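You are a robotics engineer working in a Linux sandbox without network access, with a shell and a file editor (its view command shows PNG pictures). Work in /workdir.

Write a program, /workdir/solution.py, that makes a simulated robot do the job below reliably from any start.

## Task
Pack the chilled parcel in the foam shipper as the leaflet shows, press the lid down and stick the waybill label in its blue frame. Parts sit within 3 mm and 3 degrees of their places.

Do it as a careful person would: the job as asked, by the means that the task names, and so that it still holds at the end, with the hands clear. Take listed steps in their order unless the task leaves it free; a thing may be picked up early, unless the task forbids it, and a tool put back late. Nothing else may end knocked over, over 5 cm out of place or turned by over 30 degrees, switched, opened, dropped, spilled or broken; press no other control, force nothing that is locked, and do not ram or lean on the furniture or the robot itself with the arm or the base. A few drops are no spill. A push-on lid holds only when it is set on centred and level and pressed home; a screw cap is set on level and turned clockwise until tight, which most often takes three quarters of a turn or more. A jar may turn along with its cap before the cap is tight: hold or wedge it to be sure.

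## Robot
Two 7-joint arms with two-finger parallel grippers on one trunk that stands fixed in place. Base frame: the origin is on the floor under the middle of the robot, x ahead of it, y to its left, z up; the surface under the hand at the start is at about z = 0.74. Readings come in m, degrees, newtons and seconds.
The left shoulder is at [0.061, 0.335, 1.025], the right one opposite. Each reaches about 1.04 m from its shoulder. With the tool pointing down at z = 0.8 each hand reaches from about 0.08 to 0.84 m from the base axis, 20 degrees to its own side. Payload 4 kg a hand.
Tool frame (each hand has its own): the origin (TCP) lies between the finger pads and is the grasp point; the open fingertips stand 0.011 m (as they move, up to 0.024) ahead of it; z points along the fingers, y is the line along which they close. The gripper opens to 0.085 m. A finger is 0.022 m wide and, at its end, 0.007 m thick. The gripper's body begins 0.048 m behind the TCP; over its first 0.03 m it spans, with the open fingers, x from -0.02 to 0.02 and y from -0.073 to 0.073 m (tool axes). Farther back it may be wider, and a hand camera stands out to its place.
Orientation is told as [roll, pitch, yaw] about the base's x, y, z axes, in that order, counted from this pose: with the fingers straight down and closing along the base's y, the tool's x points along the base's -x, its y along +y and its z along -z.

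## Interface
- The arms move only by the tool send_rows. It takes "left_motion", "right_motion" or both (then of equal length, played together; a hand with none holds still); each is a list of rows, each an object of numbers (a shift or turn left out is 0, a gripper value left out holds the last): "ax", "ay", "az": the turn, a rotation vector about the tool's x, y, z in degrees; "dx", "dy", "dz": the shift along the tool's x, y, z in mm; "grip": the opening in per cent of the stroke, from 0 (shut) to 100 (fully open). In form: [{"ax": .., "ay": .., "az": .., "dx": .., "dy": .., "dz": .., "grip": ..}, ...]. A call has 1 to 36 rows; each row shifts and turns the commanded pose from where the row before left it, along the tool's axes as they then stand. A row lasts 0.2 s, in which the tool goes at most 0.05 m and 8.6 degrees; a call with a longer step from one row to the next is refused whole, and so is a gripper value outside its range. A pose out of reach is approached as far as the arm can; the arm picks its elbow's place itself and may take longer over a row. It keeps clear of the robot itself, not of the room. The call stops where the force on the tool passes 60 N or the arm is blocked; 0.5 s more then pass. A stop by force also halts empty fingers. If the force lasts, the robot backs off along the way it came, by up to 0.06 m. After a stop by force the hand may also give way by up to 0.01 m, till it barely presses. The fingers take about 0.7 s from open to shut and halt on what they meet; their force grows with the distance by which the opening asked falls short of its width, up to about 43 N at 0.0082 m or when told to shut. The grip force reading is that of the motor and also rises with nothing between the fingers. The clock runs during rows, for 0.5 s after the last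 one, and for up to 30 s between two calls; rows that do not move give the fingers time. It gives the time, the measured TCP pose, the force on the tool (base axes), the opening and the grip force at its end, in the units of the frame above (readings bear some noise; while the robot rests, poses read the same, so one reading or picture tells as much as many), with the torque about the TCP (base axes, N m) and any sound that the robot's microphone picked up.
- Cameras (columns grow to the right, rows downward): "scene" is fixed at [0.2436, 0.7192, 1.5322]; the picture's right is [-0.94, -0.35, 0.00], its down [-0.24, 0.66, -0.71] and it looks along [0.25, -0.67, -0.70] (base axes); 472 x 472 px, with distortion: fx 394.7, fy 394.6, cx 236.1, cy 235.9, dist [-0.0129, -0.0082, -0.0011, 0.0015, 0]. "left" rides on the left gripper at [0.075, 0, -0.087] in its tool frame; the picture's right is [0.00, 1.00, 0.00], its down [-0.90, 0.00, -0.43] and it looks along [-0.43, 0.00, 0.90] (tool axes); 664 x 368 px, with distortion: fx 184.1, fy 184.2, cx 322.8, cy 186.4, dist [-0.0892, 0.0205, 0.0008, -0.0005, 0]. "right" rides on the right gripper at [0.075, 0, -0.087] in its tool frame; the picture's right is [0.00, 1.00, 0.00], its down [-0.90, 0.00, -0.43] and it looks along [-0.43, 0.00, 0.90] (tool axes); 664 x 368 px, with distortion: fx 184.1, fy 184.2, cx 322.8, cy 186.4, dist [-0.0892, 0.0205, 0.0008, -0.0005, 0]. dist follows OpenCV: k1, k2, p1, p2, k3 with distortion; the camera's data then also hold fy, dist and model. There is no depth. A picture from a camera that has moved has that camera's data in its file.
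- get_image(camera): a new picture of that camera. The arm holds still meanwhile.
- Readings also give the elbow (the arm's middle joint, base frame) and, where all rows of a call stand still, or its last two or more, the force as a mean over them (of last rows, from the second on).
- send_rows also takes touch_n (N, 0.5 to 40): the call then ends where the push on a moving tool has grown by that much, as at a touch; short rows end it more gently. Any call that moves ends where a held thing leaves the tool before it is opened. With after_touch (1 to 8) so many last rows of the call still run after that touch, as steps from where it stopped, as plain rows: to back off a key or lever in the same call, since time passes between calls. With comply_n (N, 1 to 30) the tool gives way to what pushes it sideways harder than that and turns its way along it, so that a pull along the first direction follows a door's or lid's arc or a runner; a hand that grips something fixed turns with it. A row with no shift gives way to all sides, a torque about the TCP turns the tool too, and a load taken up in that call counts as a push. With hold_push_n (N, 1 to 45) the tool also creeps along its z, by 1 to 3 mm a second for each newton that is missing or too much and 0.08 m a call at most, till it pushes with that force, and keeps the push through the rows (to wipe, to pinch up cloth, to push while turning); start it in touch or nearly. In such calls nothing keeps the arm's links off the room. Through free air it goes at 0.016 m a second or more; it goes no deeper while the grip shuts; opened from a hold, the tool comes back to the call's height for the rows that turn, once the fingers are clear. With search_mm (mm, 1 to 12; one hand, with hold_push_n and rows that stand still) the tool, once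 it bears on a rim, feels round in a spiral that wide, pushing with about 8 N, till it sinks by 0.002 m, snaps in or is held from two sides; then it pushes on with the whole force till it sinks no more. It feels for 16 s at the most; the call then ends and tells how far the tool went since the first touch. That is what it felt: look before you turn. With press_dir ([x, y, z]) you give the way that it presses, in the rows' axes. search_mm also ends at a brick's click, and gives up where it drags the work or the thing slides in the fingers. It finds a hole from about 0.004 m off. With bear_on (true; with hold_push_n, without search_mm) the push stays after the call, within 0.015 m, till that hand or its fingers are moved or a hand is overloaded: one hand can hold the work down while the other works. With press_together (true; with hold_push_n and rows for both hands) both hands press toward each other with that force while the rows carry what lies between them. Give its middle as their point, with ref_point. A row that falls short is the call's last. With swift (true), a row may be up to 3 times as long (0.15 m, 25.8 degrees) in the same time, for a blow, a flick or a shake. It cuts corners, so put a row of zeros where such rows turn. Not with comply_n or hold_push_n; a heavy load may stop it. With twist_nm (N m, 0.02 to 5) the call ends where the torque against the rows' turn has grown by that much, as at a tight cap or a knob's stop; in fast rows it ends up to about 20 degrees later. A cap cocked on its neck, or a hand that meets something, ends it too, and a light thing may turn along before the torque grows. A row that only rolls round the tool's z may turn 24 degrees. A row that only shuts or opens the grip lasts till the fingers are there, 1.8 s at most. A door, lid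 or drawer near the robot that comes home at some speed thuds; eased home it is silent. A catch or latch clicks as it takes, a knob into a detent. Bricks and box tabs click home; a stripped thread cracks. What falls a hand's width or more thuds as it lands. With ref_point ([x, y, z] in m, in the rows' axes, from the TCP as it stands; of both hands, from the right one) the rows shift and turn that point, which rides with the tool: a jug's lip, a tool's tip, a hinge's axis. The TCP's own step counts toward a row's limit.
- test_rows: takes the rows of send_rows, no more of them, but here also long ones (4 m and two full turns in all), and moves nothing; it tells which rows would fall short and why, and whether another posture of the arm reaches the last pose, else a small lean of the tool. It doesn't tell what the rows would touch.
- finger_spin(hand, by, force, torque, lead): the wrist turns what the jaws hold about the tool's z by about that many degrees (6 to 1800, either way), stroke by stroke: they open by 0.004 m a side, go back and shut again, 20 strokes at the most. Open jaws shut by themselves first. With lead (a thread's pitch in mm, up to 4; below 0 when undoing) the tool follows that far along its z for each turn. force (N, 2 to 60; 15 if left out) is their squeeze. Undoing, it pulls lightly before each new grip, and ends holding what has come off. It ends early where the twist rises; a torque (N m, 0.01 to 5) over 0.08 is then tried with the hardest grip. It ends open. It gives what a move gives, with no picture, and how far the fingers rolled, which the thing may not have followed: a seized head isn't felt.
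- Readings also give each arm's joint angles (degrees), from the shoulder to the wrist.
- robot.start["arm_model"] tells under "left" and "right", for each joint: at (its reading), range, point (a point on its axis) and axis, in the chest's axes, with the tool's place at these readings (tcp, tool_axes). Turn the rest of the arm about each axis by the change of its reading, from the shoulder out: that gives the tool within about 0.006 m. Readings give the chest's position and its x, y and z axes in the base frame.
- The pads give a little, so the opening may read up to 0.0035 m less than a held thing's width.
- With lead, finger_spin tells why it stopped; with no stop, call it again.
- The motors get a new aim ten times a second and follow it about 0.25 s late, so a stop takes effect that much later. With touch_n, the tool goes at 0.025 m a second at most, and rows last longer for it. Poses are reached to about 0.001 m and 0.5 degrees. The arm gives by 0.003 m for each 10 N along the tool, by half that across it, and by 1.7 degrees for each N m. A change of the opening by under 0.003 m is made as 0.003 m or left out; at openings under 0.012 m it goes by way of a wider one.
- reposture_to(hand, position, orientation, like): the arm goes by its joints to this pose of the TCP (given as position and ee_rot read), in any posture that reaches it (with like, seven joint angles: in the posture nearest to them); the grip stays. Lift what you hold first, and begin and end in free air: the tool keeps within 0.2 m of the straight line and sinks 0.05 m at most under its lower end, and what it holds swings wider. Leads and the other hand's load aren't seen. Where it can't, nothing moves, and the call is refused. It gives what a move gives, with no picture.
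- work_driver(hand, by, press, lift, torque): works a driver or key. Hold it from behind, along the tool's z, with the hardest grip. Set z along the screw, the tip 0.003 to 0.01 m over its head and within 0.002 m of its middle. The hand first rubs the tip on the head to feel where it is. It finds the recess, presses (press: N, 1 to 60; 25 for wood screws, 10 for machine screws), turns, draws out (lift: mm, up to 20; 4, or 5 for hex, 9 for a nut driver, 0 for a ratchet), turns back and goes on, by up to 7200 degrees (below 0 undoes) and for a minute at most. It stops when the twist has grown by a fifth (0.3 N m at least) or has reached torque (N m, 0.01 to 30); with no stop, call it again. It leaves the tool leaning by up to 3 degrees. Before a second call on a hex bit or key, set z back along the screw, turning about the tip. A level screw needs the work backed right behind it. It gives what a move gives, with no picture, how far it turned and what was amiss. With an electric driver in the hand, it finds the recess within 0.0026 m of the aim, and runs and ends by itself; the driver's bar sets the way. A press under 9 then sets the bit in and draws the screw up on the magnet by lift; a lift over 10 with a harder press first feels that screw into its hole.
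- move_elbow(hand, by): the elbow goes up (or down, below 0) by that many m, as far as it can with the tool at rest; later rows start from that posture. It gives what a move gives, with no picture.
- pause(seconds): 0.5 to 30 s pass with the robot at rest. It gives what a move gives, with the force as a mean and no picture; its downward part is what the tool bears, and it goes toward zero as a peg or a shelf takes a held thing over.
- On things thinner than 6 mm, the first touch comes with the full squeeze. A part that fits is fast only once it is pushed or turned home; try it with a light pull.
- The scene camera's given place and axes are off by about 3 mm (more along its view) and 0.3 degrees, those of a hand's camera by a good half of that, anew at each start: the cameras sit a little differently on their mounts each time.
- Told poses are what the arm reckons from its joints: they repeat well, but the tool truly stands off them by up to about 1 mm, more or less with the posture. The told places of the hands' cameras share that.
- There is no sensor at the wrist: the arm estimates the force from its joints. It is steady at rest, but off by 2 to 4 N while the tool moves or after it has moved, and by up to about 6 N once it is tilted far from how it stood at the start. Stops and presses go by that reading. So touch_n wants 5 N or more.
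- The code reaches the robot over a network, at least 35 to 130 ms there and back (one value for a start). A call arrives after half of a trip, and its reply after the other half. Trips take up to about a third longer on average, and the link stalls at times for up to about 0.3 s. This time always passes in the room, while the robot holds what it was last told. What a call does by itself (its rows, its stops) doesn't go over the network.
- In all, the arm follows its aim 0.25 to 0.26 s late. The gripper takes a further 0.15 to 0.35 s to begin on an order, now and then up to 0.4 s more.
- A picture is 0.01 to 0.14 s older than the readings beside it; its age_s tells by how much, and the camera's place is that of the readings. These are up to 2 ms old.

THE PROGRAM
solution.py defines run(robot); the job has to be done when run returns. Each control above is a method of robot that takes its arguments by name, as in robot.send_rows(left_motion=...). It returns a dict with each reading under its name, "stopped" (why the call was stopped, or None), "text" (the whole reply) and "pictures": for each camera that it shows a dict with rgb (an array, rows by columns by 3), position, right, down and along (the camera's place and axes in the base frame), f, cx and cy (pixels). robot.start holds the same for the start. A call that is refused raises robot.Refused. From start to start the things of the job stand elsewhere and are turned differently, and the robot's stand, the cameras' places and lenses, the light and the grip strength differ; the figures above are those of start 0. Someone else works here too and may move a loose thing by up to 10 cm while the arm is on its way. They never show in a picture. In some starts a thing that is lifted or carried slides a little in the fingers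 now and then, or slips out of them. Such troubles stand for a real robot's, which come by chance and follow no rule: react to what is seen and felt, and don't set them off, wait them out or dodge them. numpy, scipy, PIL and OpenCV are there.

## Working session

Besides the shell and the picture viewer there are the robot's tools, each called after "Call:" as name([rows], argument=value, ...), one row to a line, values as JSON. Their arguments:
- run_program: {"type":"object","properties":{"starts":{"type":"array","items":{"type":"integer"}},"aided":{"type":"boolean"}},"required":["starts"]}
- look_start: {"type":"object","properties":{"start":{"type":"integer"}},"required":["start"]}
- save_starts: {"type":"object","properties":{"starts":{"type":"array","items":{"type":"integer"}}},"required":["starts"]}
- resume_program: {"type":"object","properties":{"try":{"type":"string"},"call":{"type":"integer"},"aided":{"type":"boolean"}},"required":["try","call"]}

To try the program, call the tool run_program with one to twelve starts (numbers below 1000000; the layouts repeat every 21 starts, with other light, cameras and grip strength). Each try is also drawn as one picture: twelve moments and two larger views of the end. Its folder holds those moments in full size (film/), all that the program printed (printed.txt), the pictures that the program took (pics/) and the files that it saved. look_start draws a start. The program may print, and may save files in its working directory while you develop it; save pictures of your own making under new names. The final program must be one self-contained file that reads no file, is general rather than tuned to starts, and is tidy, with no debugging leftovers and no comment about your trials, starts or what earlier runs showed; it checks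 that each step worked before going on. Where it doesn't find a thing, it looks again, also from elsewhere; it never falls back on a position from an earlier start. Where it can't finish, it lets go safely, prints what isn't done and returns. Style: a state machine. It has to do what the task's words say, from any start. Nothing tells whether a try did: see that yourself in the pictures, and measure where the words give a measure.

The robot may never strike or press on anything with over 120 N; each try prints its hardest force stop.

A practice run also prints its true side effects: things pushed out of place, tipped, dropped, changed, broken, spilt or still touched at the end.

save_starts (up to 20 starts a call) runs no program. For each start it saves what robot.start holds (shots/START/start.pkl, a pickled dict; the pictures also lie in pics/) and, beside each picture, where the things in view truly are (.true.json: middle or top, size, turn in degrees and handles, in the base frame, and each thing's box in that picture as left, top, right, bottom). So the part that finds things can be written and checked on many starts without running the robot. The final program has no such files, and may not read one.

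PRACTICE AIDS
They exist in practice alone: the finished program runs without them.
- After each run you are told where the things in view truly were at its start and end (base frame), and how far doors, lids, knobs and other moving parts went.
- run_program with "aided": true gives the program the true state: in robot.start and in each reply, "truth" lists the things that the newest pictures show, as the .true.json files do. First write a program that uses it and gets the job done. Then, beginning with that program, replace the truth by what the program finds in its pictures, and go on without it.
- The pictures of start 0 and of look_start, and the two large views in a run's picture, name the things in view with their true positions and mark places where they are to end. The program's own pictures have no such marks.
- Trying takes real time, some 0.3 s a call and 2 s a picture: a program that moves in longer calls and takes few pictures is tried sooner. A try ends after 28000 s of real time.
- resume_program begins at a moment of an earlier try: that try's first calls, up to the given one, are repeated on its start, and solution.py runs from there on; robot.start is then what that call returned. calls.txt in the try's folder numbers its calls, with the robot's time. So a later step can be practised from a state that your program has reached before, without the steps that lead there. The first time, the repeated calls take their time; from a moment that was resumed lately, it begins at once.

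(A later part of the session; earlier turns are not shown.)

```bash
cd /workdir; sed -n 300,600p src/p70_job.py; cat mk.sh; cat dev/x37.py; cat dev/ev2.py
```

```text
        """Lowers the thing onto its spot outside the shipper till it touches."""
        plan = self.plan
        put = plan.put(self.room)
        put = put.moved(self.line_up(put.raised(0.025)))
        plan.arm.line(put.raised(-0.012), 0.002, touch_n=8)
        plan.check_hold()
        return self.let_go

    def set_lid(self):
        """A squeezed lid is too narrow for the shipper: it is set on the bottles' caps and sinks as it is let go."""
        plan, arm = self.plan, self.plan.arm
        put, end = plan.put(self.room), plan.target(self.room).R[:, 0] * np.sign(plan.grasp.tool.p[0])
        put = put.moved(-0.0007 * end)
        put = put.moved(self.line_up(put.raised(CAPS - LEDGE + 0.008)))
        arm.line(put.raised(CAPS - LEDGE + 0.001 if plan.held_kind() is SQUEEZED_LID else 0.0), 0.003, touch_n=8)
        return self.let_go

    def let_go(self):
        plan, arm, room = self.plan, self.plan.arm, self.room
        plan.thing.pose, plan.thing.place = plan.target(room), plan.place if plan.place.packed else None
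        plan.thing.fallen = False
        arm.let_go()
        clear = arm.aim.raised(plan.grasp.depth + 0.008)
        above = arm.within_reach(clear.at_height(room.highest() + 0.06))
        arm.follow(between(arm.aim, clear, 0.012) + between(clear, above, 0.03))
        arm.grip(FULL_OPENING)
        if not plan.place.packed:
            return self.choose
        return self.inspect_lid if plan.place is LID_PLACE else self.inspect

    def inspect(self):
        """Checks that the part stands in its place; in doubt, from other sides."""
        thing, left_at, view = self.plan.thing, self.plan.thing.pose, self.plan.arm.look()
        if sight_shipper(self.room, [view]) and stands_packed(thing, view):
            return self.choose
        self.find_shipper()
        if any(stands_packed(thing, self.look_down(thing.pose.p, spin)) for spin in (0, -90)):
            return self.choose
        thing.pose, thing.place = left_at, None
        raise Setback(f"the {thing.kind.name} isn't in its place")

    # ---- the lid

    def inspect_lid(self):
        """Checks that the lid lies level and flush on the shipper. If not, it counts as loose where it lies."""
        room, lid, self.plan = self.room, self.room.one(LID), None
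        fit = Fit(LID.shape, lid.pose, [self.look_down(lid.pose.p)], ANYHOW, reaches=(8, 4, 2, 2))
        pose = fit.pose if fit.good(0.7) else find_lid(self.look_round(lid.pose.p), lid.pose)
        if pose and np.abs(pose.at(slab(SHIPPER_HALF, 0, 0))[:, 2] - TABLE - LEDGE).max() < 0.004:
            flush = Pose.flat(*pose.p[:2], TABLE, pose.yaw)
            room.move(room.one(SHIPPER), flush)
            room.move(lid, flush.raised(LEDGE))
            lid.place = LID_PLACE
            return self.choose
        lid.place = None
        self.pressed.discard(LID)
        if pose:
            room.move(lid, pose)
        else:
            room.things.remove(lid)
        raise Setback("the lid isn't seated")

    def press(self, spots, forces):
        arm, pads = easiest_press(self.room, self.free_arms(), spots)
        if not arm:
            raise Setback("the lid can't be reached")
        self.use(arm).press(pads, forces, self.room)

    def press_lid(self):
        self.press(self.room.one(LID).pose.at([(x, 0, LID_TOP) for x in (0, 0.06, -0.06)]), (35, 18, 18))
        self.pressed.add(LID)
        return self.inspect_lid

    # ---- the label

    def sight_label(self):
        """Finds the label on its feeder and learns its print."""
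        room, label = self.room, self.room.one(LABEL)
        arm = self.use(min(self.arms, key=lambda arm: np.linalg.norm(arm.kinematics.shoulder - label.pose.p)))
        arm.travel(arm.within_reach(label.pose @ Pose((-0.09, 0, 0.06), hand_axes(0, 30))), room)
        view, last = arm.look(), label.pose
        if not locate(room, label, [view]):
            room.things.remove(label)
            raise Setback("the label isn't on its feeder")
        room.dispenser = label.pose
        if apart(label.pose, last) > 0.015:
            return self.sight_label
        self.print, self.plan = Print(view, label.pose), label_plan(room, self.arms)
        if not self.plan:
            raise Setback("the label can't be reached")
        return self.pinch_label

    def pinch_label(self):
        """Takes the label by the end that stands out from the feeder."""
        plan, arm, room = self.plan, self.use(self.plan.arm), self.room
        pinch = plan.pick()
        before = pinch.moved(-0.03 * plan.thing.pose.R[:, 0])
        arm.travel(before, room, LABEL_OPENING)
        came = arm.line(pinch, 0.006, touch_n=10)
        if came:
            arm.settle(pinch)
            arm.grip(0)
        if not came or arm.width > 0.008:
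            arm.grip(LABEL_OPENING)
            arm.line(before, 0.006)
            raise Setback("the fingers met the feeder")
        arm.line(pinch.raised(0.03), 0.005)
        arm.line(arm.within_reach(before.raised(0.19)), 0.015)
        if shows_paper(arm.look(), plan.thing.pose):
            raise Setback("the label stayed on its feeder")
        arm.load = plan
        return self.post_watcher

    def post_watcher(self):
        """The free hand takes up a post from which it sees the frame, and checks that the lid is where it was."""
        plan, room, watcher = self.plan, self.room, self.free_arms()[0]
        for post in lookouts(room, watcher, plan)[2 * plan.tries:][:10]:
            path = watcher.way(post, room)
            if path and watcher.follow(path, FULL_OPENING):
                break
        else:
            raise Setback("there is no post from which to watch the label")
        if not sight_frame(watcher.look(), plan.frame(room)):
            raise Setback("the lid isn't where it was")
        return self.lay_label

    def steer_label(self, rise, looks):
        """Slides the label on its far edge till the watcher sees it in line with the frame. Tells whether it is."""
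        plan, arm, room, watcher = self.plan, self.plan.arm, self.room, self.free_arms()[0]
        for _ in range(looks):
            view = watcher.look()
            view.hide_hand(arm.pose, arm.width)
            off = self.print.match(view, plan.frame(room), max(rise, 0))
            if not off or np.linalg.norm(off.p) < 0.001 and abs(off.yaw) < 1:
                return bool(off)
            plan.shift = off.inv() @ plan.shift
            arm.line(plan.laying(room, rise), 0.003)
        return False

    def lay_label(self):
        """Sets the hanging label down on its far edge, where the glue doesn't take yet, and steers it into place."""
        plan, arm, room = self.plan, self.plan.arm, self.room
        arc = plan.arc(room, plan.hanging, STEEP)
        arm.travel(arc[0].raised(0.03), room)
        if not arm.follow(between(arm.aim, arc[0], 0.01) + arc[1:]) or not self.steer_label(STEEP, 6):
            plan.shift = Pose()
            raise Setback("the label isn't seen in line with its frame")
        return self.stick_label

    def stick_label(self):
        """Lays the label out, and draws the lower finger level from under its end, so as not to lift it."""
        plan, arm, room = self.plan, self.plan.arm, self.room
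        arm.follow(plan.arc(room, STEEP, SHALLOW))
        self.steer_label(SHALLOW, 4)
        arm.follow(plan.arc(room, SHALLOW, LAID))
        plan.thing.pose, plan.thing.place = plan.frame(room), LABEL_PLACE
        arm.let_go()
        arm.line(arm.aim.moved(-0.026 * plan.frame(room).R[:, 0]), 0.0015)
        arm.line(arm.aim.moved(-0.02 * arm.aim.R[:, 2]), 0.005)
        arm.lift(0.06)
        return self.choose

    def press_label(self):
        spots = [(x, y, 0) for x in (0.026, 0.052, 0, -0.026, -0.052) for y in (0, 0.034, -0.034)]
        self.press(self.room.one(LABEL).pose.at(spots), itertools.repeat(12))
        self.pressed.add(LABEL)
        return self.inspect_lid

    def inspect_label(self):
        """Checks that the label lies in its frame. One that is stuck amiss can only be told of."""
        label = self.room.one(LABEL)
        off = self.print.match(self.look_down(self.room.one(LID).pose.p), label.pose)
        if not off or np.linalg.norm(off.p) > 0.003 or abs(off.yaw) > 3:
            label.place = None
        return self.finish

    # ---- when a step has failed

    def recover(self):
        """Takes the hands up, and goes on with what is still held or looks for what isn't."""
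        plan, room = self.plan, self.room
        for arm in self.arms:
            arm.line(arm.within_reach(arm.aloft(arm.aim, room)), 0.012)
        if not all(arm.calibrated for arm in self.arms) or not room.one(RACK):
            return self.survey
        if plan:
            plan.tries += 1
        if room.at(LID_PLACE):
            return self.inspect_lid
        if not plan or plan.thing.place:
            return self.choose
        self.sought = plan.thing
        return self.retry if plan.arm.load else self.seek

    def retry(self):
        plan, thing = self.plan, self.plan.thing
        if not plan.is_held():
            below = plan.arm.pose @ plan.in_hand
            if plan.place.packed and apart(below, plan.target(self.room)) < 0.01:
                return self.let_go
            plan.arm.load = None
            if apart(below, thing.pose) > 0.01:
                thing.pose = Pose.flat(*below.p[:2], TABLE, below.yaw)
            return self.seek
        if plan.tries > len(NUDGES):
            plan.turn_back(self.room)
        return self.show_divider if thing.kind in DIVIDERS and plan.tries % 3 == 1 and not plan.sequel else self.carry

    def show_divider(self):
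        """Shows the held divider to the other hand's camera, as its own sees it only edge on."""
        plan, arm, room, watcher = self.plan, self.use(self.plan.arm), self.room, self.free_arms()[0]
        options = []
        for x, side, quarter in itertools.product((0.48, 0.55, 0.62), (60, 75, 90, 105), (90, -90)):
            spot, side = np.array([x, 0, 0.89]), -side * watcher.kinematics.outward
            shown = Pose.flat(*spot, side + quarter) @ plan.in_hand.inv()
            post = Pose(spot - 0.17 * heading(side) + 0.04 * UP, hand_axes(side, 60))
            cost = effort(room, arm, shown, 0.0, plan.thing) + effort(room, watcher, post, FULL_OPENING, None)
            options.append((cost, shown, post))
        _, shown, post = min(options, key=first)
        arm.travel(shown, room)
        plan.check_hold()
        watcher.travel(post, room)
        view = watcher.look()
        align_on_finger(view, arm.pose, arm.width)
        view.hide_hand(arm.pose, arm.width)
        plan.note_slide(view, plan.thing.kind.outline)
        plan.unsure = False
        return self.carry

    def seek(self):
        """Looks for a thing that was moved or has fallen."""
        room, thing, self.plan = self.room, self.sought, None
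        if thing.kind is LID:
            return self.inspect_lid
        views = self.review(thing.middle())
        if thing.kind not in DIVIDERS and not thing.fallen and locate(room, thing, views, 0.2):
            return self.choose
        look = LOOKS[thing.kind]
        likely = look.find(views, room, around(thing.pose, 0.2), thing, glimpse=True) or thing.pose
        pose = look.find(views + self.review(likely.at(look.middle), again=True), room, around(likely, 0.16), thing)
        if not pose:
            room.things.remove(thing)
            return self.look_again
        thing.pose, thing.fallen = pose, thing.kind in DIVIDERS or pose.tilt > 1 or pose.p[2] > TABLE + 0.001
        return self.inspect_divider if room.in_shipper(pose) and room.at(PACKING[0]) else self.choose

    def inspect_divider(self):
        """Checks that a part that fell into the shipper hasn't toppled the long divider while that stood alone."""
        room, divider = self.room, self.room.at(PACKING[0])
        views = (self.look_down(divider.pose.p, spin).without([self.sought.corners()]) for spin in (0, -90))
        if room.at(PACKING[1]) or any(stands_packed(divider, view) for view in views):
            return self.choose
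        divider.place, self.sought = None, divider
        return self.seek

    def finish(self):
        """Puts back what is still held, takes the hands away and tells what isn't done."""
        room = self.room
        for arm in self.arms:
            with contextlib.suppress(Setback, ValueError):
                if arm.load:
                    back = arm.load.turn_back(room)
                    arm.travel(back.raised(0.04), room)
                    arm.line(back, 0.004, touch_n=8)
                    arm.let_go()
                arm.retire(room)
        missing = collections.Counter(place.kind for place in PACKING + [LABEL_PLACE] if not room.at(place))
        undone = [f"{kind.name} not in place ({count} of {STOCK[kind]})" for kind, count in missing.items()]
        undone += [f"{kind.name} not pressed down" for kind in (LID, LABEL) if kind not in self.pressed]
        print("Not done: " + "; ".join(undone) if undone else "The parcel is packed, shut and labelled.")


def run(robot):
    Job(robot).run()
#!/bin/bash
# development build: mk.sh [extra files]
cd /workdir; cat src/p*.py dev/d_log.py "$@" > solution.py; python3 -m py_compile solution.py
# every divider is dropped once on its way
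import random
DONE = []
def DROP(job, spy, rows):
    th = job.plan.thing
    if not DONE: random.seed(int(abs(job.link.readings['left_position'][1]) * 1e5 + abs(job.link.readings['right_position'][0]) * 1e7))
    if spy.state == 'carry' and th.kind in DIVIDERS and not th.fallen and len(rows) > 5 and job.plan.place not in DONE:
        DONE.append(job.plan.place); job.setbacks = job.drags = 0; job.surveys = 3
        return random.randrange(1, int(len(rows) * 0.7) + 1)
def STOP_AT(job, name): return name == 'choose' and job.room.at(PACKING[2]) or job.setbacks > 6 or job.drags > 4
from off import *
import re
NM={'long divider':LONG_DIVIDER,'short divider':SHORT_DIVIDER,'chilli sauce bottle':CHILLI,'honey bottle':HONEY,'ice brick':BRICK}
for d in sum([sorted(glob.glob('/workdir/runs/%s*'%r),key=lambda d:int(d.split('start')[1])) for r in sys.argv[1:]],[]):
    if not os.path.exists(d+'/pics.pkl'): print(d,'no pics'); continue
    P=load_pics(d); log=open(d+'/log.txt').read(); dev={}; lab=lid=None
    for n,l in P.items():
        T=l[4] or []; N={t['name']:t for t in T}; sh=N.get('foam shipper')
        if l[0]=='pulltest': break
        if 'waybill label' in N and 'foam lid' in N:
            a,b=N['waybill label'],N['foam lid']; lab=(np.round(tpose(b).local(a['centre'])[:2]*1000,1).tolist(),wrap(a['yaw']+90-b['yaw'],180))
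        if not sh: continue
        if 'foam lid' in N: lid=(np.round((tpose(sh).local(N['foam lid']['centre'])-[0,0,0.091])*1000,1).tolist(),N['foam lid']['tilt'])
        if 'S' not in dev: dev['S']=sh['yaw']
        F=tpose(sh)
        if abs(wrap(F.yaw-dev['S']))>90: F=F@Pose.flat(0,0,0,180)
        for t in T:
            k=NM.get(t['name'])
            if not k: continue
            q=F.local(t['centre'])
            for i,p in enumerate(PACKING):
                e=q-p.pose.at([0,0,k.height/2])
                if p.kind is k and np.hypot(*e[:2])<0.02 and abs(e[2])<0.02:
                    dev[i]=(np.linalg.norm(e)*1000,np.round(e*1000,1).tolist(),abs(wrap(tpose(t).yaw-F.yaw-p.pose.yaw,180)) if k.period else 0,t['tilt'],t['name'])
    dev.pop('S',None); w=max(dev.values(),default=None)
    pull=re.findall(r'truth foam shipper .*? tilt (\S+) (\[.*?\])',log.split('== pulltest')[1]) if '== pulltest' in log else None
    print(os.path.basename(d),'t',re.findall(r'== end t(\S+)',log),'parts',len(dev),'worst %.1f %s %s'%(w[0],w[1],w[4][:5]) if w else '','ang',max((max(v[2],v[3]) for v in dev.values()),default=0),'lid',lid,'label',lab,'pull',pull and pull[-1],'repos',log.count(' repos '))
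    for m in re.findall(r'!! setback (.*)',log): print('      !',m[:100])
    if 'Traceback' in log: print(log[log.index('Traceback'):][-400:])
```

```bash
cd /workdir; sed -i 's/int(len(rows) \* 0.7)/int(len(rows) * 0.55)/' dev/x37.py; ./mk.sh dev/x37.py; ls runs | tail -14; cat dev/d_log.py | head -120; cat dev/ev6.py
```

```text
073_start4
073_start6
074_start0
074_start10
074_start11
074_start12
074_start13
074_start15
074_start16
074_start19
074_start2
074_start3
074_start4
074_start6


# ================= development wrapper (not part of the final program) =================
import pickle, time, traceback, os, sys
_LOG = open('log.txt', 'w', buffering=1)
def dlog(*a): print(*a, file=_LOG)
NAMES = {SHIPPER: 'foam shipper', LID: 'foam lid', LABEL: 'waybill label', CHILLI: 'chilli sauce bottle', HONEY: 'honey bottle',
         BRICK: 'ice brick', LONG_DIVIDER: 'long divider', SHORT_DIVIDER: 'short divider'}
def print(*a, **k):
    import builtins
    if k or not str(a[0]).split(':')[0].islower(): builtins.print(*[str(x)[:150] if not k else x for x in a], **k)
def r1(v, k=1000): return np.round(np.array(v) * k, 1).tolist()
class Spy:
    def __init__(s, robot, n0=0):
        s._r, s.Refused, s.start, s.n, s.truth, s.pics, s.state, s.job = robot, robot.Refused, robot.start, n0, robot.start.get('truth'), [], '', None
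        s.first = {}; s.last = ''; s.end = Pose()
    def __getattr__(s, name):
        f = getattr(s._r, name)
        def call(**kw):
            forced = False
            if name == 'send_rows' and DROP and s.job and s.job.plan and s.job.plan.arm.load and (s.job.plan.arm.hand + '_motion') in kw:
                key = s.job.plan.arm.hand + '_motion'; k = DROP(s.job, s, kw[key])
                if k is not None:
                    k = min(k, len(kw[key]) - 1); m = [dict(x) for x in kw[key][:k + 3]]; m += [{} for _ in range(k + 9 - len(m))]
                    m[k]['grip'] = min(100, 100 * (s.job.plan.arm.width + 0.006) / 0.085); m[k + 4]['grip'] = 0
                    kw = {key: m}; forced = True; dlog('  FORCED DROP', s.job.plan.thing.kind.name, 'row', k)
            r = f(**kw); s.n += 1
            if forced: r['stopped'] = 'forced'
            if name == 'get_image':
                s.truth = r.get('truth')
                s.pics.append((s.state, kw['camera'], r['pictures'][kw['camera']], {k: v for k, v in s.job.link.readings.items() if k not in ('pictures', 'truth', 'arm_model')}, s.truth, s.n))
                with open('pics.pkl', 'ab') as fh: pickle.dump(s.pics.pop(), fh)
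                s.report(kw['camera'])
            elif name == 'test_rows':
                if 'fall short' in r['text']: dlog('  #%d test' % s.n, r['text'][:230])
            else:
                h = kw.get('hand') or ('left' if 'left_motion' in kw else 'right')
                if h + '_position' in r:
                    extra = [l for l in r['text'].split('\n') if l and not any(l.startswith(k) for k in ('clock', 'left_', 'right_', 'chest', 'left joints', 'right joints'))]
                    dlog('  #%d t%.1f %s %s n%d' % (s.n, r['clock'], name[:5], h[0], len(kw.get(h + '_motion', []))), r[h + '_position'], 'F', r[h + '_contact_force'], 'w', r[h + '_gripper_width'], r[h + '_grasp_force'],
                         'q', np.round(r[h + '_joint angles']).astype(int).tolist(), ' '.join(extra)[:200])
            return r
        return call
    def true(s, thing, near):
        T = [t for t in s.truth or [] if t['name'] == NAMES.get(thing.kind)]
        return min(T, key=lambda t: np.linalg.norm(np.array(t['centre']) - near), default=None)
    def report(s, cam):
        job = s.job; plan = job.plan
        msg = '  #%d pic %s' % (s.n, cam)
        lab = isinstance(plan, LabelPlan)
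        if lab: s.end = plan.end; plan = None
        if s.truth and not plan and job.room.at(LID_PLACE):
            T = {t['name']: t for t in s.truth}; a, b = T.get('waybill label'), T.get('foam lid')
            if a and b:
                fr = (job.room.one(LID).pose @ s.end).R
                msg += ' | label-lid %s yaw %.1f tilt %s z %s lid tilt %s' % (r1((np.array(a['centre']) - b['centre']) @ fr), wrap(a['yaw'] + 90 - b['yaw'], 180), a['tilt'], a['foot_top_z'], b['tilt'])
            if b: msg += ' | lid true-believed %s' % r1(np.array(b['centre']) - job.room.one(LID).pose.at([0, 0, 0.037]))
        if s.truth and plan:
            th = plan.thing; held = bool(plan.arm.load)
            pose = plan.arm.pose @ plan.in_hand if held else th.pose
            mid = pose.at([0, 0, th.kind.height / 2]); t = s.true(th, mid)
            if t:
                frame = plan.arm.pose.R if held else job.room.one(SHIPPER).pose.R if th.place else np.eye(3)
                yaw = wrap(t['yaw'] + (90 if th.kind in (BRICK, LABEL) else 0) - pose.yaw, 180) if th.kind.period else 0
                msg += ' | true-believed %s %s yaw %.1f tilt %s' % ('tool' if held else 'box' if th.place else 'base', r1((np.array(t['centre']) - mid) @ frame), yaw, t['tilt'])
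            sh = job.room.one(SHIPPER); t = s.true(sh, sh.pose.p)
            if t: msg += ' | shipper %s %.1f' % (r1((np.array(t['centre']) - sh.pose.p)[:2]), wrap(t['yaw'] - sh.pose.yaw, 180))
        dlog(msg)
_fit_init = Fit.__init__
def _fit(self, shape, guess, *a, **k):
    _fit_init(self, shape, guess, *a, **k)
    fr = sys._getframe(1)
    if fr.f_code.co_name == '<genexpr>': fr = sys._getframe(2)
    caller = fr.f_code.co_name
    if caller not in ('find', '<listcomp>', 'racked', 'find_rack', 'find_lid') and not (caller == 'note_slide' and self.share < 0.45):
        R = fr.f_locals['tool'].R if caller == 'note_slide' else np.eye(3)
        if caller == 'note_slide': guess = fr.f_locals['held']
        dlog('     fit[%s] share %.2f n%d shift %s turn %.1f' % (caller, self.share, self.seen, r1((self.pose.p - guess.p) @ R), self.pose.angle_to(guess)))
Fit.__init__ = _fit
_match = Print.match
_minimize = optimize.minimize
class optimize:
    @staticmethod
    def minimize(*a, **k):
        r = _minimize(*a, **k); dlog('     match', np.round(r.x, 1).tolist(), round(float(-r.fun), 2)); return r
def _m(self, *a, **k):
    return _match(self, *a, **k)
Print.match = _m
KIND_LIST = [SHIPPER, LID, LABEL, RACK, CHILLI, HONEY, BRICK, LONG_DIVIDER, SHORT_DIVIDER]
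class Pk(pickle.Pickler):
    def persistent_id(s, o):
        if isinstance(o, Kind): return ('kind', o.name)
        if isinstance(o, Place) and o in PACKING: return ('place', PACKING.index(o))
        if o is LABEL_PLACE: return ('labelplace', 0)
        if isinstance(o, View): return ('none', 0)
        if isinstance(o, Link): return ('link', 0)
        if type(o).__name__ in ('Pose', 'Thing', 'Room', 'Arm', 'Kinematics', 'Plan', 'Grasp', 'Place') and False: return None
class Un(pickle.Unpickler):
    def persistent_load(s, p): return [k for k in KIND_LIST if k.name == p[1]][0] if p[0] == 'kind' else PACKING[p[1]] if p[0] == 'place' else LABEL_PLACE if p[0] == 'labelplace' else None if p[0] == 'none' else s.link
    def find_class(s, m, n): return globals()[n] if n in globals() and isinstance(globals()[n], type) else super().find_class(m, n)
def snapshot(job, state, n):
    import types
    mod = sys.modules.setdefault(Pose.__module__, types.ModuleType(Pose.__module__))
    for k, v in globals().items():
        if isinstance(v, type) and v.__module__ == Pose.__module__: setattr(mod, k, v)
    os.makedirs('snap', exist_ok=True)
    with open('snap/%04d_%s.pkl' % (n, state), 'wb') as f:
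        Pk(f).dump({k: v for k, v in job.__dict__.items() if not callable(v)})
RESUME = None; STOP_AT = None; HOOK = None; DROP = None
def run(robot):
    spy = Spy(robot)
    if RESUME:
        spy.n = int(os.path.basename(RESUME[0]).split('_')[0])
        job = Job.__new__(Job); link = Link(spy); u = Un(open(RESUME[0], 'rb')); u.link = link
        job.__dict__.update(dict(views={}, print=None, pressed=set(), surveys=1)); job.__dict__.update(u.load()); job.link = link
        if job.__dict__.get('lid_pressed'): job.pressed.add(LID)
        for t in job.room.things: t.__dict__.setdefault('fallen', False); t.__dict__.setdefault('tried', [])
        if job.plan:
            job.plan.__dict__.setdefault('searches', 0); job.plan.__dict__.setdefault('sequel', None); job.plan.__dict__.setdefault('unsure', False)
        job.__dict__.setdefault('drags', 0)
# ev6.py RUN: what followed each forced drop
from off import *
import re
for d in sum([sorted(glob.glob('/workdir/runs/%s*'%r),key=lambda d:int(d.split('start')[1])) for r in sys.argv[1:]],[]):
    log=open(d+'/log.txt').read(); print(os.path.basename(d))
    for part in log.split('FORCED DROP')[1:]:
        o=[part.split('\n')[0].strip().replace(' divider','')]
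        for l in part.split('\n')[1:]:
            m=re.match(r'== (\w+) #(\d+)',l)
            if m and m[1] in('drag','hand_over','survey','let_go','finish','take','show_divider'): o.append({'drag':'D','hand_over':'H','survey':'S','let_go':'L','finish':'F','take':'T','show_divider':'V'}[m[1]]+m[2])
            m=re.search(r"FOUND \w+ divider (\[.*?\]) tilt (\d+) \w+ (?:\('err', (\[.*?\]), 'tilt', (\d+))?",l)
            if m: o.append('<%s/%s e%.0f>'%(m[2],m[4],np.linalg.norm(eval(m[3] or '[0]'))))
            m=re.match(r'!! setback (.*)',l)
            if m and 'stopped on its way' not in l: o.append('!'+m[1].replace('the ','').replace(' divider','')[:22]+';')
        print('    ',' '.join(o)[:420])
```

Call:
run_program(starts=[1,5,7,8,9,10,11,14,17,18], aided=true)

```text
start 1: the program ran to its end; ended at 529 s after 318 calls; force stops 1, the hardest at 60 N; side effects: cold cross1 is still touched; picture: runs/075_start1/film.png
truly, at the start (base frame, m): foam shipper middle [0.441, -0.019, 0.771], turned 179.0 degrees; long divider middle [0.763, 0.03, 0.767], turned -90.0 degrees; short divider middle [0.725, 0.03, 0.767], turned -90.0 degrees; short divider middle [0.687, 0.03, 0.767], turned -90.0 degrees; chilli sauce bottle middle [0.439, -0.174, 0.779], turned -140.0 degrees; honey bottle middle [0.658, -0.117, 0.779], turned -2.0 degrees; chilli sauce bottle middle [0.584, -0.163, 0.779], turned -13.0 degrees; chilli sauce bottle middle [0.767, -0.371, 0.779], turned -164.0 degrees; honey bottle middle [0.44, -0.34, 0.779], turned -113.0 degrees; chilli sauce bottle middle [0.528, -0.249, 0.779], turned -150.0 degrees; ice brick middle [0.665, 0.395, 0.774], turned -122.0 degrees; ice brick middle [0.877, 0.392, 0.774], turned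 -53.0 degrees; ice brick middle [0.593, 0.279, 0.774], turned -31.0 degrees; ice brick middle [0.49, 0.157, 0.774], turned -156.0 degrees; foam lid middle [0.399, 0.346, 0.777], turned 25.0 degrees; waybill label middle [0.716, -0.232, 0.815], turned -94.0 degrees
truly, at the end (base frame, m): foam shipper middle [0.431, -0.031, 0.771], turned 176.0 degrees; long divider middle [0.602, 0.041, 0.741], turned -94.0 degrees; short divider middle [0.725, 0.03, 0.767], turned -90.0 degrees; short divider middle [0.626, 0.115, 0.765], turned 154.0 degrees; chilli sauce bottle middle [0.439, -0.174, 0.779], turned -140.0 degrees; honey bottle middle [0.658, -0.119, 0.779], turned -1.0 degrees; chilli sauce bottle middle [0.519, -0.154, 0.779], turned -12.0 degrees; chilli sauce bottle middle [0.767, -0.371, 0.779], turned -164.0 degrees; honey bottle middle [0.44, -0.34, 0.779], turned -113.0 degrees; chilli sauce bottle middle [0.528, -0.249, 0.779], turned -150.0 degrees; ice brick middle [0.665, 0.395, 0.774], turned -122.0 degrees; ice brick middle [0.877, 0.392, 0.774], turned -53.0 degrees; ice brick middle [0.593, 0.279, 0.774], turned -31.0 degrees; ice brick middle [0.49, 0.157, 0.774], turned -156.0 degrees; foam lid middle [0.399, 0.346, 0.777], turned 25.0 degrees; waybill label middle [0.716, -0.232, 0.815], turned -94.0 degrees

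start 5: the program ran to its end; ended at 419 s after 265 calls; force stops 0; side effects: none; picture: runs/075_start5/film.png
truly, at the start (base frame, m): foam shipper middle [0.539, -0.027, 0.771], turned -95.0 degrees; long divider middle [0.763, -0.02, 0.767], turned -90.0 degrees; short divider middle [0.725, -0.02, 0.767], turned -90.0 degrees; short divider middle [0.687, -0.02, 0.767], turned -90.0 degrees; chilli sauce bottle middle [0.53, -0.254, 0.779], turned -171.0 degrees; honey bottle middle [0.381, -0.045, 0.779], turned 51.0 degrees; chilli sauce bottle middle [0.696, -0.179, 0.779], turned 72.0 degrees; chilli sauce bottle middle [0.419, -0.22, 0.779], turned 85.0 degrees; honey bottle middle [0.475, -0.345, 0.779], turned -64.0 degrees; chilli sauce bottle middle [0.572, -0.337, 0.779], turned 145.0 degrees; ice brick middle [0.566, 0.359, 0.774], turned -4.0 degrees; ice brick middle [0.518, 0.388, 0.774], turned 166.0 degrees; ice brick middle [0.797, 0.378, 0.774], turned -60.0 degrees; ice brick middle [0.663, 0.412, 0.774], turned -3.0 degrees; foam lid middle [0.594, 0.226, 0.777], turned 2.0 degrees; waybill label middle [0.711, -0.316, 0.815], turned -105.0 degrees
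truly, at the end (base frame, m): foam shipper middle [0.541, -0.028, 0.771], turned -95.0 degrees; long divider middle [0.541, -0.027, 0.777], turned 85.0 degrees; short divider middle [0.539, -0.057, 0.777], turned -5.0 degrees; short divider middle [0.544, 0.003, 0.777], turned -5.0 degrees; chilli sauce bottle middle [0.53, -0.254, 0.779], turned -171.0 degrees; honey bottle middle [0.381, -0.045, 0.779], turned 51.0 degrees; chilli sauce bottle middle [0.696, -0.179, 0.779], turned 72.0 degrees; chilli sauce bottle middle [0.419, -0.22, 0.779], turned 85.0 degrees; honey bottle middle [0.475, -0.345, 0.779], turned -64.0 degrees; chilli sauce bottle middle [0.572, -0.337, 0.779], turned 145.0 degrees; ice brick middle [0.566, 0.359, 0.774], turned -4.0 degrees; ice brick middle [0.518, 0.388, 0.774], turned 166.0 degrees; ice brick middle [0.797, 0.378, 0.774], turned -60.0 degrees; ice brick middle [0.663, 0.412, 0.774], turned -3.0 degrees; foam lid middle [0.594, 0.226, 0.777], turned 2.0 degrees; waybill label middle [0.711, -0.316, 0.815], turned -105.0 degrees

start 7: the program ran to its end; ended at 456 s after 301 calls; force stops 1, the hardest at 60 N; side effects: none; picture: runs/075_start7/film.png
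truly, at the start (base frame, m): foam shipper middle [0.536, -0.128, 0.771], turned -89.0 degrees; long divider middle [0.763, -0.12, 0.767], turned -90.0 degrees; short divider middle [0.725, -0.12, 0.767], turned -90.0 degrees; short divider middle [0.687, -0.12, 0.767], turned -90.0 degrees; chilli sauce bottle middle [0.388, 0.008, 0.779], turned 46.0 degrees; honey bottle middle [0.343, -0.44, 0.779], turned -149.0 degrees; chilli sauce bottle middle [0.482, -0.319, 0.779], turned -102.0 degrees; chilli sauce bottle middle [0.647, -0.418, 0.779], turned -79.0 degrees; honey bottle middle [0.367, -0.267, 0.779], turned 52.0 degrees; chilli sauce bottle middle [0.542, -0.509, 0.779], turned -150.0 degrees; ice brick middle [0.797, 0.209, 0.774], turned -171.0 degrees; ice brick middle [0.439, 0.265, 0.774], turned -72.0 degrees; ice brick middle [0.735, 0.259, 0.774], turned -137.0 degrees; ice brick middle [0.58, 0.32, 0.774], turned 55.0 degrees; foam lid middle [0.606, 0.12, 0.777], turned 5.0 degrees; waybill label middle [0.781, -0.389, 0.815], turned -88.0 degrees
truly, at the end (base frame, m): foam shipper middle [0.537, -0.128, 0.771], turned -88.0 degrees; long divider middle [0.537, -0.128, 0.777], turned 91.0 degrees; short divider middle [0.538, -0.158, 0.777], turned -179.0 degrees; chilli sauce bottle middle [0.388, 0.008, 0.779], turned 46.0 degrees; honey bottle middle [0.343, -0.44, 0.779], turned -149.0 degrees; chilli sauce bottle middle [0.482, -0.319, 0.779], turned -102.0 degrees; chilli sauce bottle middle [0.647, -0.418, 0.779], turned -79.0 degrees; honey bottle middle [0.367, -0.267, 0.779], turned 52.0 degrees; chilli sauce bottle middle [0.542, -0.509, 0.779], turned -150.0 degrees; ice brick middle [0.797, 0.209, 0.774], turned -171.0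 degrees; ice brick middle [0.439, 0.265, 0.774], turned -72.0 degrees; ice brick middle [0.735, 0.259, 0.774], turned -137.0 degrees; ice brick middle [0.58, 0.32, 0.774], turned 55.0 degrees; foam lid middle [0.606, 0.12, 0.777], turned 5.0 degrees; waybill label middle [0.781, -0.389, 0.815], turned -88.0 degrees; code plate middle [0.475, 0.52, 0.763], turned -90.0 degrees
Not done: short divider not in place (1 of 2); honey bottle not in place (2 of 2); chilli sauce bottle not in place (4 of 4); ice brick not in place (

start 8: the program ran to its end; ended at 374 s after 253 calls; force stops 0; side effects: none; picture: runs/075_start8/film.png
truly, at the start (base frame, m): foam shipper middle [0.396, -0.175, 0.771], turned -155.0 degrees; long divider middle [0.763, -0.17, 0.767], turned -90.0 degrees; short divider middle [0.725, -0.17, 0.767], turned -90.0 degrees; short divider middle [0.687, -0.17, 0.767], turned -90.0 degrees; chilli sauce bottle middle [0.652, -0.31, 0.779], turned 106.0 degrees; honey bottle middle [0.629, -0.234, 0.779], turned 3.0 degrees; chilli sauce bottle middle [0.623, -0.573, 0.779], turned 5.0 degrees; chilli sauce bottle middle [0.275, -0.512, 0.779], turned -51.0 degrees; honey bottle middle [0.479, -0.366, 0.779], turned 171.0 degrees; chilli sauce bottle middle [0.558, -0.474, 0.779], turned -10.0 degrees; ice brick middle [0.526, 0.278, 0.774], turned 143.0 degrees; ice brick middle [0.311, 0.149, 0.774], turned 74.0 degrees; ice brick middle [0.706, 0.259, 0.774], turned -171.0 degrees; ice brick middle [0.582, 0.198, 0.774], turned -81.0 degrees; foam lid middle [0.608, 0.068, 0.777], turned -4.0 degrees; waybill label middle [0.705, -0.433, 0.815], turned -122.0 degrees
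truly, at the end (base frame, m): foam shipper middle [0.391, -0.178, 0.771], turned -155.0 degrees; long divider middle [0.391, -0.179, 0.777], turned 25.0 degrees; short divider middle [0.419, -0.166, 0.777], turned 114.0 degrees; short divider middle [0.363, -0.191, 0.777], turned 115.0 degrees; chilli sauce bottle middle [0.652, -0.31, 0.779], turned 106.0 degrees; honey bottle middle [0.631, -0.233, 0.779], turned 3.0 degrees; chilli sauce bottle middle [0.623, -0.573, 0.779], turned 5.0 degrees; chilli sauce bottle middle [0.275, -0.512, 0.779], turned -51.0 degrees; honey bottle middle [0.479, -0.366, 0.779], turned 171.0 degrees; chilli sauce bottle middle [0.558, -0.474, 0.779], turned -10.0 degrees; ice brick middle [0.526, 0.278, 0.774], turned 143.0 degrees; ice brick middle [0.311, 0.149, 0.774], turned 74.0 degrees; ice brick middle [0.706, 0.259, 0.774], turned -171.0 degrees; ice brick middle [0.582, 0.198, 0.774], turned -81.0 degrees; foam lid middle [0.608, 0.068, 0.777], turned -4.0 degrees; waybill label middle [0.705, -0.433, 0.815], turned -122.0 degrees

start 9: the program ran to its end; ended at 489 s after 308 calls; force stops 0; side effects: none; picture: runs/075_start9/film.png
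truly, at the start (base frame, m): foam shipper middle [0.397, -0.002, 0.771], turned 4.0 degrees; long divider middle [0.763, -0.02, 0.767], turned -90.0 degrees; short divider middle [0.725, -0.02, 0.767], turned -90.0 degrees; short divider middle [0.687, -0.02, 0.767], turned -90.0 degrees; chilli sauce bottle middle [0.34, -0.158, 0.779], turned 86.0 degrees; honey bottle middle [0.607, -0.15, 0.779], turned -146.0 degrees; chilli sauce bottle middle [0.609, -0.4, 0.779], turned -125.0 degrees; chilli sauce bottle middle [0.46, -0.381, 0.779], turned -177.0 degrees; honey bottle middle [0.512, -0.234, 0.779], turned 153.0 degrees; chilli sauce bottle middle [0.459, -0.143, 0.779], turned -68.0 degrees; ice brick middle [0.385, 0.226, 0.774], turned 61.0 degrees; ice brick middle [0.713, 0.382, 0.774], turned -1.0 degrees; ice brick middle [0.646, 0.362, 0.774], turned -121.0 degrees; ice brick middle [0.848, 0.337, 0.774], turned -26.0 degrees; foam lid middle [0.603, 0.227, 0.777], turned -8.0 degrees; waybill label middle [0.731, -0.292, 0.815], turned -89.0 degrees
truly, at the end (base frame, m): foam shipper middle [0.399, -0.002, 0.771], turned 4.0 degrees; long divider middle [0.399, -0.001, 0.777], turned 4.0 degrees; short divider middle [0.369, -0.003, 0.777], turned -86.0 degrees; short divider middle [0.429, 0.001, 0.777], turned 94.0 degrees; chilli sauce bottle middle [0.34, -0.158, 0.779], turned 86.0 degrees; honey bottle middle [0.607, -0.15, 0.779], turned -146.0 degrees; chilli sauce bottle middle [0.609, -0.4, 0.779], turned -125.0 degrees; chilli sauce bottle middle [0.46, -0.381, 0.779], turned -177.0 degrees; honey bottle middle [0.512, -0.234, 0.779], turned 153.0 degrees; chilli sauce bottle middle [0.459, -0.143, 0.779], turned -68.0 degrees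; ice brick middle [0.385, 0.226, 0.774], turned 61.0 degrees; ice brick middle [0.713, 0.382, 0.774], turned -1.0 degrees; ice brick middle [0.646, 0.362, 0.774], turned -121.0 degrees; ice brick middle [0.848, 0.337, 0.774], turned -26.0 degrees; foam lid middle [0.603, 0.227, 0.777], turned -8.0 degrees; waybill label middle [0.731, -0.292, 0.815], turned -89.0 degrees

start 10: the program ran to its end; ended at 414 s after 211 calls; force stops 1, the hardest at 60 N; side effects: none; picture: runs/075_start10/film.png
truly, at the start (base frame, m): foam shipper middle [0.421, -0.077, 0.771], turned 6.0 degrees; long divider middle [0.763, -0.07, 0.767], turned -90.0 degrees; short divider middle [0.725, -0.07, 0.767], turned -90.0 degrees; short divider middle [0.687, -0.07, 0.767], turned -90.0 degrees; chilli sauce bottle middle [0.604, -0.313, 0.779], turned 128.0 degrees; honey bottle middle [0.357, -0.409, 0.779], turned 121.0 degrees; chilli sauce bottle middle [0.427, -0.305, 0.779], turned 159.0 degrees; chilli sauce bottle middle [0.733, -0.433, 0.779], turned 6.0 degrees; honey bottle middle [0.553, -0.476, 0.779], turned -26.0 degrees; chilli sauce bottle middle [0.623, -0.088, 0.779], turned 74.0 degrees; ice brick middle [0.731, 0.309, 0.774], turned -114.0 degrees; ice brick middle [0.405, 0.085, 0.774], turned -119.0 degrees; ice brick middle [0.884, 0.271, 0.774], turned -55.0 degrees; ice brick middle [0.542, 0.303, 0.774], turned -142.0 degrees; foam lid middle [0.622, 0.157, 0.777], turned 4.0 degrees; waybill label middle [0.74, -0.308, 0.815], turned -92.0 degrees
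truly, at the end (base frame, m): foam shipper middle [0.413, -0.078, 0.771], turned 6.0 degrees; long divider middle [0.792, -0.002, 0.749], turned -90.0 degrees; short divider middle [0.725, -0.069, 0.767], turned -90.0 degrees; short divider middle [0.687, -0.07, 0.767], turned -90.0 degrees; chilli sauce bottle middle [0.604, -0.313, 0.779], turned 128.0 degrees; honey bottle middle [0.357, -0.409, 0.779], turned 121.0 degrees; chilli sauce bottle middle [0.427, -0.305, 0.779], turned 159.0 degrees; chilli sauce bottle middle [0.733, -0.433, 0.779], turned 6.0 degrees; honey bottle middle [0.553, -0.476, 0.779], turned -26.0 degrees; chilli sauce bottle middle [0.586, -0.097, 0.785], turned 78.0 degrees; ice brick middle [0.731, 0.309, 0.774], turned -114.0 degrees; ice brick middle [0.405, 0.085, 0.774], turned -119.0 degrees; ice brick middle [0.542, 0.303, 0.774], turned -142.0 degrees; foam lid middle [0.622, 0.157, 0.777], turned 4.0 degrees; waybill label middle [0.74, -0.308, 0.815], turned -92.0 degrees; leaflet middle [0.904, -0.017, 0.873], turned -90.0 degrees

start 11: the program ran to its end; ended at 634 s after 416 calls; force stops 0; side effects: none; picture: runs/075_start11/film.png
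truly, at the start (base frame, m): foam shipper middle [0.581, -0.056, 0.771], turned -87.0 degrees; long divider middle [0.763, -0.07, 0.767], turned -90.0 degrees; short divider middle [0.725, -0.07, 0.767], turned -90.0 degrees; short divider middle [0.687, -0.07, 0.767], turned -90.0 degrees; chilli sauce bottle middle [0.449, -0.336, 0.779], turned 9.0 degrees; honey bottle middle [0.386, -0.065, 0.779], turned 14.0 degrees; chilli sauce bottle middle [0.618, -0.266, 0.779], turned -134.0 degrees; chilli sauce bottle middle [0.558, -0.406, 0.779], turned 14.0 degrees; honey bottle middle [0.471, -0.467, 0.779], turned 118.0 degrees; chilli sauce bottle middle [0.371, -0.156, 0.779], turned 121.0 degrees; ice brick middle [0.428, 0.215, 0.774], turned 25.0 degrees; ice brick middle [0.703, 0.355, 0.774], turned 165.0 degrees; ice brick middle [0.454, 0.335, 0.774], turned 35.0 degrees; ice brick middle [0.589, 0.305, 0.774], turned -77.0 degrees; foam lid middle [0.636, 0.184, 0.777], turned -1.0 degrees; waybill label middle [0.768, -0.368, 0.815], turned -66.0 degrees
truly, at the end (base frame, m): foam shipper middle [0.599, -0.073, 0.771], turned -89.0 degrees; long divider middle [0.599, -0.074, 0.777], turned -89.0 degrees; short divider middle [0.599, -0.043, 0.777], turned -178.0 degrees; short divider middle [0.6, -0.104, 0.777], turned 1.0 degrees; chilli sauce bottle middle [0.449, -0.336, 0.779], turned 9.0 degrees; honey bottle middle [0.386, -0.065, 0.779], turned 14.0 degrees; chilli sauce bottle middle [0.618, -0.266, 0.779], turned -134.0 degrees; chilli sauce bottle middle [0.558, -0.406, 0.779], turned 14.0 degrees; honey bottle middle [0.471, -0.467, 0.779], turned 118.0 degrees; chilli sauce bottle middle [0.371, -0.156, 0.779], turned 121.0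 degrees; ice brick middle [0.428, 0.215, 0.774], turned 25.0 degrees; ice brick middle [0.703, 0.355, 0.774], turned 165.0 degrees; ice brick middle [0.454, 0.335, 0.774], turned 35.0 degrees; ice brick middle [0.589, 0.305, 0.774], turned -77.0 degrees; foam lid middle [0.636, 0.184, 0.777], turned -1.0 degrees; waybill label middle [0.768, -0.368, 0.815], turned -66.0 degrees

start 14: the program ran to its end; ended at 549 s after 366 calls; force stops 0; side effects: none; picture: runs/075_start14/film.png
truly, at the start (base frame, m): foam shipper middle [0.505, -0.103, 0.771], turned -91.0 degrees; long divider middle [0.813, -0.12, 0.767], turned -90.0 degrees; short divider middle [0.775, -0.12, 0.767], turned -90.0 degrees; short divider middle [0.737, -0.12, 0.767], turned -90.0 degrees; chilli sauce bottle middle [0.398, -0.418, 0.779], turned -79.0 degrees; honey bottle middle [0.625, -0.316, 0.779], turned -178.0 degrees; chilli sauce bottle middle [0.674, -0.22, 0.779], turned 89.0 degrees; chilli sauce bottle middle [0.831, -0.525, 0.779], turned -141.0 degrees; honey bottle middle [0.654, -0.414, 0.779], turned -18.0 degrees; chilli sauce bottle middle [0.416, -0.31, 0.779], turned 7.0 degrees; ice brick middle [0.526, 0.354, 0.774], turned -40.0 degrees; ice brick middle [0.742, 0.287, 0.774], turned -109.0 degrees; ice brick middle [0.491, 0.219, 0.774], turned -132.0 degrees; ice brick middle [0.614, 0.292, 0.774], turned 164.0 degrees; foam lid middle [0.688, 0.155, 0.777], turned 1.0 degrees; waybill label middle [0.768, -0.39, 0.815], turned -90.0 degrees
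truly, at the end (base frame, m): foam shipper middle [0.414, -0.079, 0.771], turned -91.0 degrees; long divider middle [0.414, -0.079, 0.777], turned 89.0 degrees; short divider middle [0.775, -0.12, 0.767], turned -90.0 degrees; short divider middle [0.632, -0.108, 0.741], turned -119.0 degrees; chilli sauce bottle middle [0.398, -0.418, 0.779], turned -79.0 degrees; honey bottle middle [0.625, -0.316, 0.779], turned -178.0 degrees; chilli sauce bottle middle [0.674, -0.22, 0.779], turned 89.0 degrees; chilli sauce bottle middle [0.831, -0.525, 0.779], turned -141.0 degrees; honey bottle middle [0.654, -0.414, 0.779], turned -18.0 degrees; chilli sauce bottle middle [0.416, -0.31, 0.779], turned 7.0 degrees; ice brick middle [0.526, 0.354, 0.774], turned -40.0 degrees; ice brick middle [0.742, 0.287, 0.774], turned -109.0 degrees; ice brick middle [0.491, 0.219, 0.774], turned -132.0 degrees; foam lid middle [0.688, 0.155, 0.777], turned 1.0 degrees; waybill label middle [0.768, -0.39, 0.815], turned -90.0 degrees; post cap middle [0.405, 0.489, 0.747], turned -90.0 degrees

start 17: the program ran to its end; ended at 473 s after 285 calls; force stops 0; side effects: none; picture: runs/075_start17/film.png
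truly, at the start (base frame, m): foam shipper middle [0.56, 0.039, 0.771], turned -90.0 degrees; long divider middle [0.763, 0.03, 0.767], turned -90.0 degrees; short divider middle [0.725, 0.03, 0.767], turned -90.0 degrees; short divider middle [0.687, 0.03, 0.767], turned -90.0 degrees; chilli sauce bottle middle [0.821, -0.355, 0.779], turned -18.0 degrees; honey bottle middle [0.491, -0.213, 0.779], turned -82.0 degrees; chilli sauce bottle middle [0.41, -0.132, 0.779], turned -147.0 degrees; chilli sauce bottle middle [0.366, -0.328, 0.779], turned -45.0 degrees; honey bottle middle [0.584, -0.179, 0.779], turned 76.0 degrees; chilli sauce bottle middle [0.602, -0.364, 0.779], turned 113.0 degrees; ice brick middle [0.371, 0.121, 0.774], turned 21.0 degrees; ice brick middle [0.617, 0.398, 0.774], turned 116.0 degrees; ice brick middle [0.82, 0.329, 0.774], turned 35.0 degrees; ice brick middle [0.428, 0.414, 0.774], turned 18.0 degrees; foam lid middle [0.62, 0.278, 0.777], turned 0.0 degrees; waybill label middle [0.736, -0.245, 0.815], turned -88.0 degrees
truly, at the end (base frame, m): foam shipper middle [0.558, 0.039, 0.771], turned -90.0 degrees; long divider middle [0.557, 0.038, 0.777], turned -90.0 degrees; short divider middle [0.558, 0.068, 0.777], turned 180.0 degrees; short divider middle [0.557, 0.008, 0.777], turned 0.0 degrees; honey bottle middle [0.491, -0.213, 0.779], turned -82.0 degrees; chilli sauce bottle middle [0.41, -0.132, 0.779], turned -147.0 degrees; chilli sauce bottle middle [0.366, -0.328, 0.779], turned -45.0 degrees; honey bottle middle [0.584, -0.179, 0.779], turned 76.0 degrees; chilli sauce bottle middle [0.602, -0.364, 0.779], turned 113.0 degrees; ice brick middle [0.371, 0.121, 0.774], turned 21.0 degrees; ice brick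 middle [0.617, 0.398, 0.774], turned 116.0 degrees; ice brick middle [0.82, 0.329, 0.774], turned 35.0 degrees; ice brick middle [0.428, 0.414, 0.774], turned 18.0 degrees; foam lid middle [0.62, 0.278, 0.777], turned 0.0 degrees; waybill label middle [0.736, -0.245, 0.815], turned -88.0 degrees; platen roller middle [0.495, -0.52, 0.755], turned -90.0 degrees

start 18: the program ran to its end; ended at 380 s after 257 calls; force stops 0; side effects: none; picture: runs/075_start18/film.png
truly, at the start (base frame, m): foam shipper middle [0.477, -0.037, 0.771], turned -171.0 degrees; long divider middle [0.763, -0.07, 0.767], turned -90.0 degrees; short divider middle [0.725, -0.07, 0.767], turned -90.0 degrees; short divider middle [0.687, -0.07, 0.767], turned -90.0 degrees; chilli sauce bottle middle [0.321, -0.244, 0.779], turned -73.0 degrees; honey bottle middle [0.62, -0.342, 0.779], turned 125.0 degrees; chilli sauce bottle middle [0.796, -0.45, 0.779], turned -147.0 degrees; chilli sauce bottle middle [0.366, -0.37, 0.779], turned 87.0 degrees; honey bottle middle [0.368, -0.467, 0.779], turned 117.0 degrees; chilli sauce bottle middle [0.488, -0.245, 0.779], turned -69.0 degrees; ice brick middle [0.737, 0.284, 0.774], turned 39.0 degrees; ice brick middle [0.616, 0.326, 0.774], turned -35.0 degrees; ice brick middle [0.408, 0.351, 0.774], turned -7.0 degrees; ice brick middle [0.678, 0.369, 0.774], turned -27.0 degrees; foam lid middle [0.53, 0.175, 0.777], turned -8.0 degrees; waybill label middle [0.758, -0.33, 0.815], turned -77.0 degrees
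truly, at the end (base frame, m): foam shipper middle [0.475, -0.035, 0.771], turned -171.0 degrees; long divider middle [0.474, -0.035, 0.777], turned 9.0 degrees; short divider middle [0.504, -0.03, 0.777], turned -81.0 degrees; short divider middle [0.444, -0.04, 0.777], turned -81.0 degrees; chilli sauce bottle middle [0.321, -0.244, 0.779], turned -73.0 degrees; honey bottle middle [0.62, -0.342, 0.779], turned 125.0 degrees; chilli sauce bottle middle [0.796, -0.45, 0.779], turned -147.0 degrees; chilli sauce bottle middle [0.366, -0.37, 0.779], turned 87.0 degrees; honey bottle middle [0.368, -0.467, 0.779], turned 117.0 degrees; chilli sauce bottle middle [0.488, -0.245, 0.779], turned -69.0 degrees; ice brick middle [0.737, 0.284, 0.774], turned 39.0 degrees; ice brick middle [0.408, 0.351, 0.774], turned -7.0 degrees; ice brick middle [0.678, 0.369, 0.774], turned -27.0 degrees; foam lid middle [0.53, 0.175, 0.777], turned -8.0 degrees; waybill label middle [0.758, -0.33, 0.815], turned -77.0 degrees; code plate middle [0.475, 0.57, 0.763], turned -90.0 degrees
```

```bash
cd /workdir/dev; python3 ev6.py 075
```

```text
075_start1
     long row 5 <90/88 e3> T73 !fingers missed long; <90/88 e3> D100 <90/88 e3> D124 <90/88 e3> T155 !fingers missed long; <90/88 e3> D179 <90/90 e1> T206 H211 <90/90 e1> T235 !fingers missed long; <90/90 e1> T262 !fingers missed long; <90/90 e1> D289 <90/90 e1> T316 !fingers met something;
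075_start5
     long row 3 <74/73 e2> T74 H78 V89 L102 T109
     short row 5 <73/74 e1> !short isn't where it w; <0/10 e5> T161 V165 L177 D181 <90/90 e1> D204 <90/90 e1> T232 H236 V247 L261
075_start7
     long row 3 <49/48 e2> T73 V77 L91 T98
     short row 4 <0/0 e1> T127 V131 L143 T150
     short row 3 <91/90 e1> T178 !fingers missed short; <65/66 e1> T204 !fingers missed short; <64/66 e1> D229 S253 S275 F299
075_start8
     long row 1 <0/10 e5> T73 V78 L92 T99
     short row 7 <55/56 e1> T130 V134 L148 T156
     short row 4 <90/90 e1> T190 !fingers missed short; <90/90 e1> T219 H224 V235 L249
075_start9
     long row 2 <0/10 e5> T73 V79 L93 T100
     short row 3 <90/90 e1> T129 L139 D143 <90/90 e1> T170 !fingers missed short; <90/90 e1> D194 <90/90 e1> T219 !fingers missed short; <90/90 e1> D245 <90/90 e1> T274 H280 V291 L304
075_start10
     long row 2 <180/137 e1> T80 !fingers missed long; <109/111 e0> D109 <109/111 e1> D132 <108/111 e1> D155 <108/111 e1> D178 <109/111 e1> D206
075_start11
     long row 2 <0/0 e5> T74 V78 L93 T100
     short row 9 <94/92 e1> T133 !fingers missed short; <93/92 e1> T175 H180 V191 L203 T212
     short row 7 <79/80 e1> T241 !fingers missed short; <78/79 e1> T269 !fingers missed short; <70/72 e1> T300 !fingers missed short; <67/67 e1> T326 !fingers missed short; <63/63 e1> T353 !fingers missed short; <58/58 e1> T382 H387 V398 L412
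075_start14
     long row 6 <90/90 e2> D71 <90/90 e1> T105 !fingers missed long; <90/90 e1> T134 !fingers missed long; <90/90 e1> T161 H165 V176 L189 T199
     short row 6 <90/90 e1> T227 !fingers missed short; <90/90 e1> T253 !fingers missed short; <90/90 e1> T281 !fingers missed short; <90/90 e2> T308 !fingers missed short; <90/90 e1> T336 !fingers missed short; <90/90 e1> T362 !fingers missed short;
075_start17
     long row 3 <129/132 e4> T74 H79 V97 L112 !short isn't where it w; <0/10 e5> T147 V151 L163 T170
     short row 3 <64/65 e0> D197 <90/90 e4> T224 !fingers missed short; <90/90 e4> T251 H256 V267 L281
075_start18
     long row 1 <1/5 e3> T73 V77 L91 T98
     short row 3 <8/8 e1> T127 V131 !short doesn't go in; V145 !short doesn't go in; !short doesn't go in; !short doesn't go in; V180 !short doesn't go in; L202 T209
     short row 3 <1/5 e4> T237 V241 L253
```

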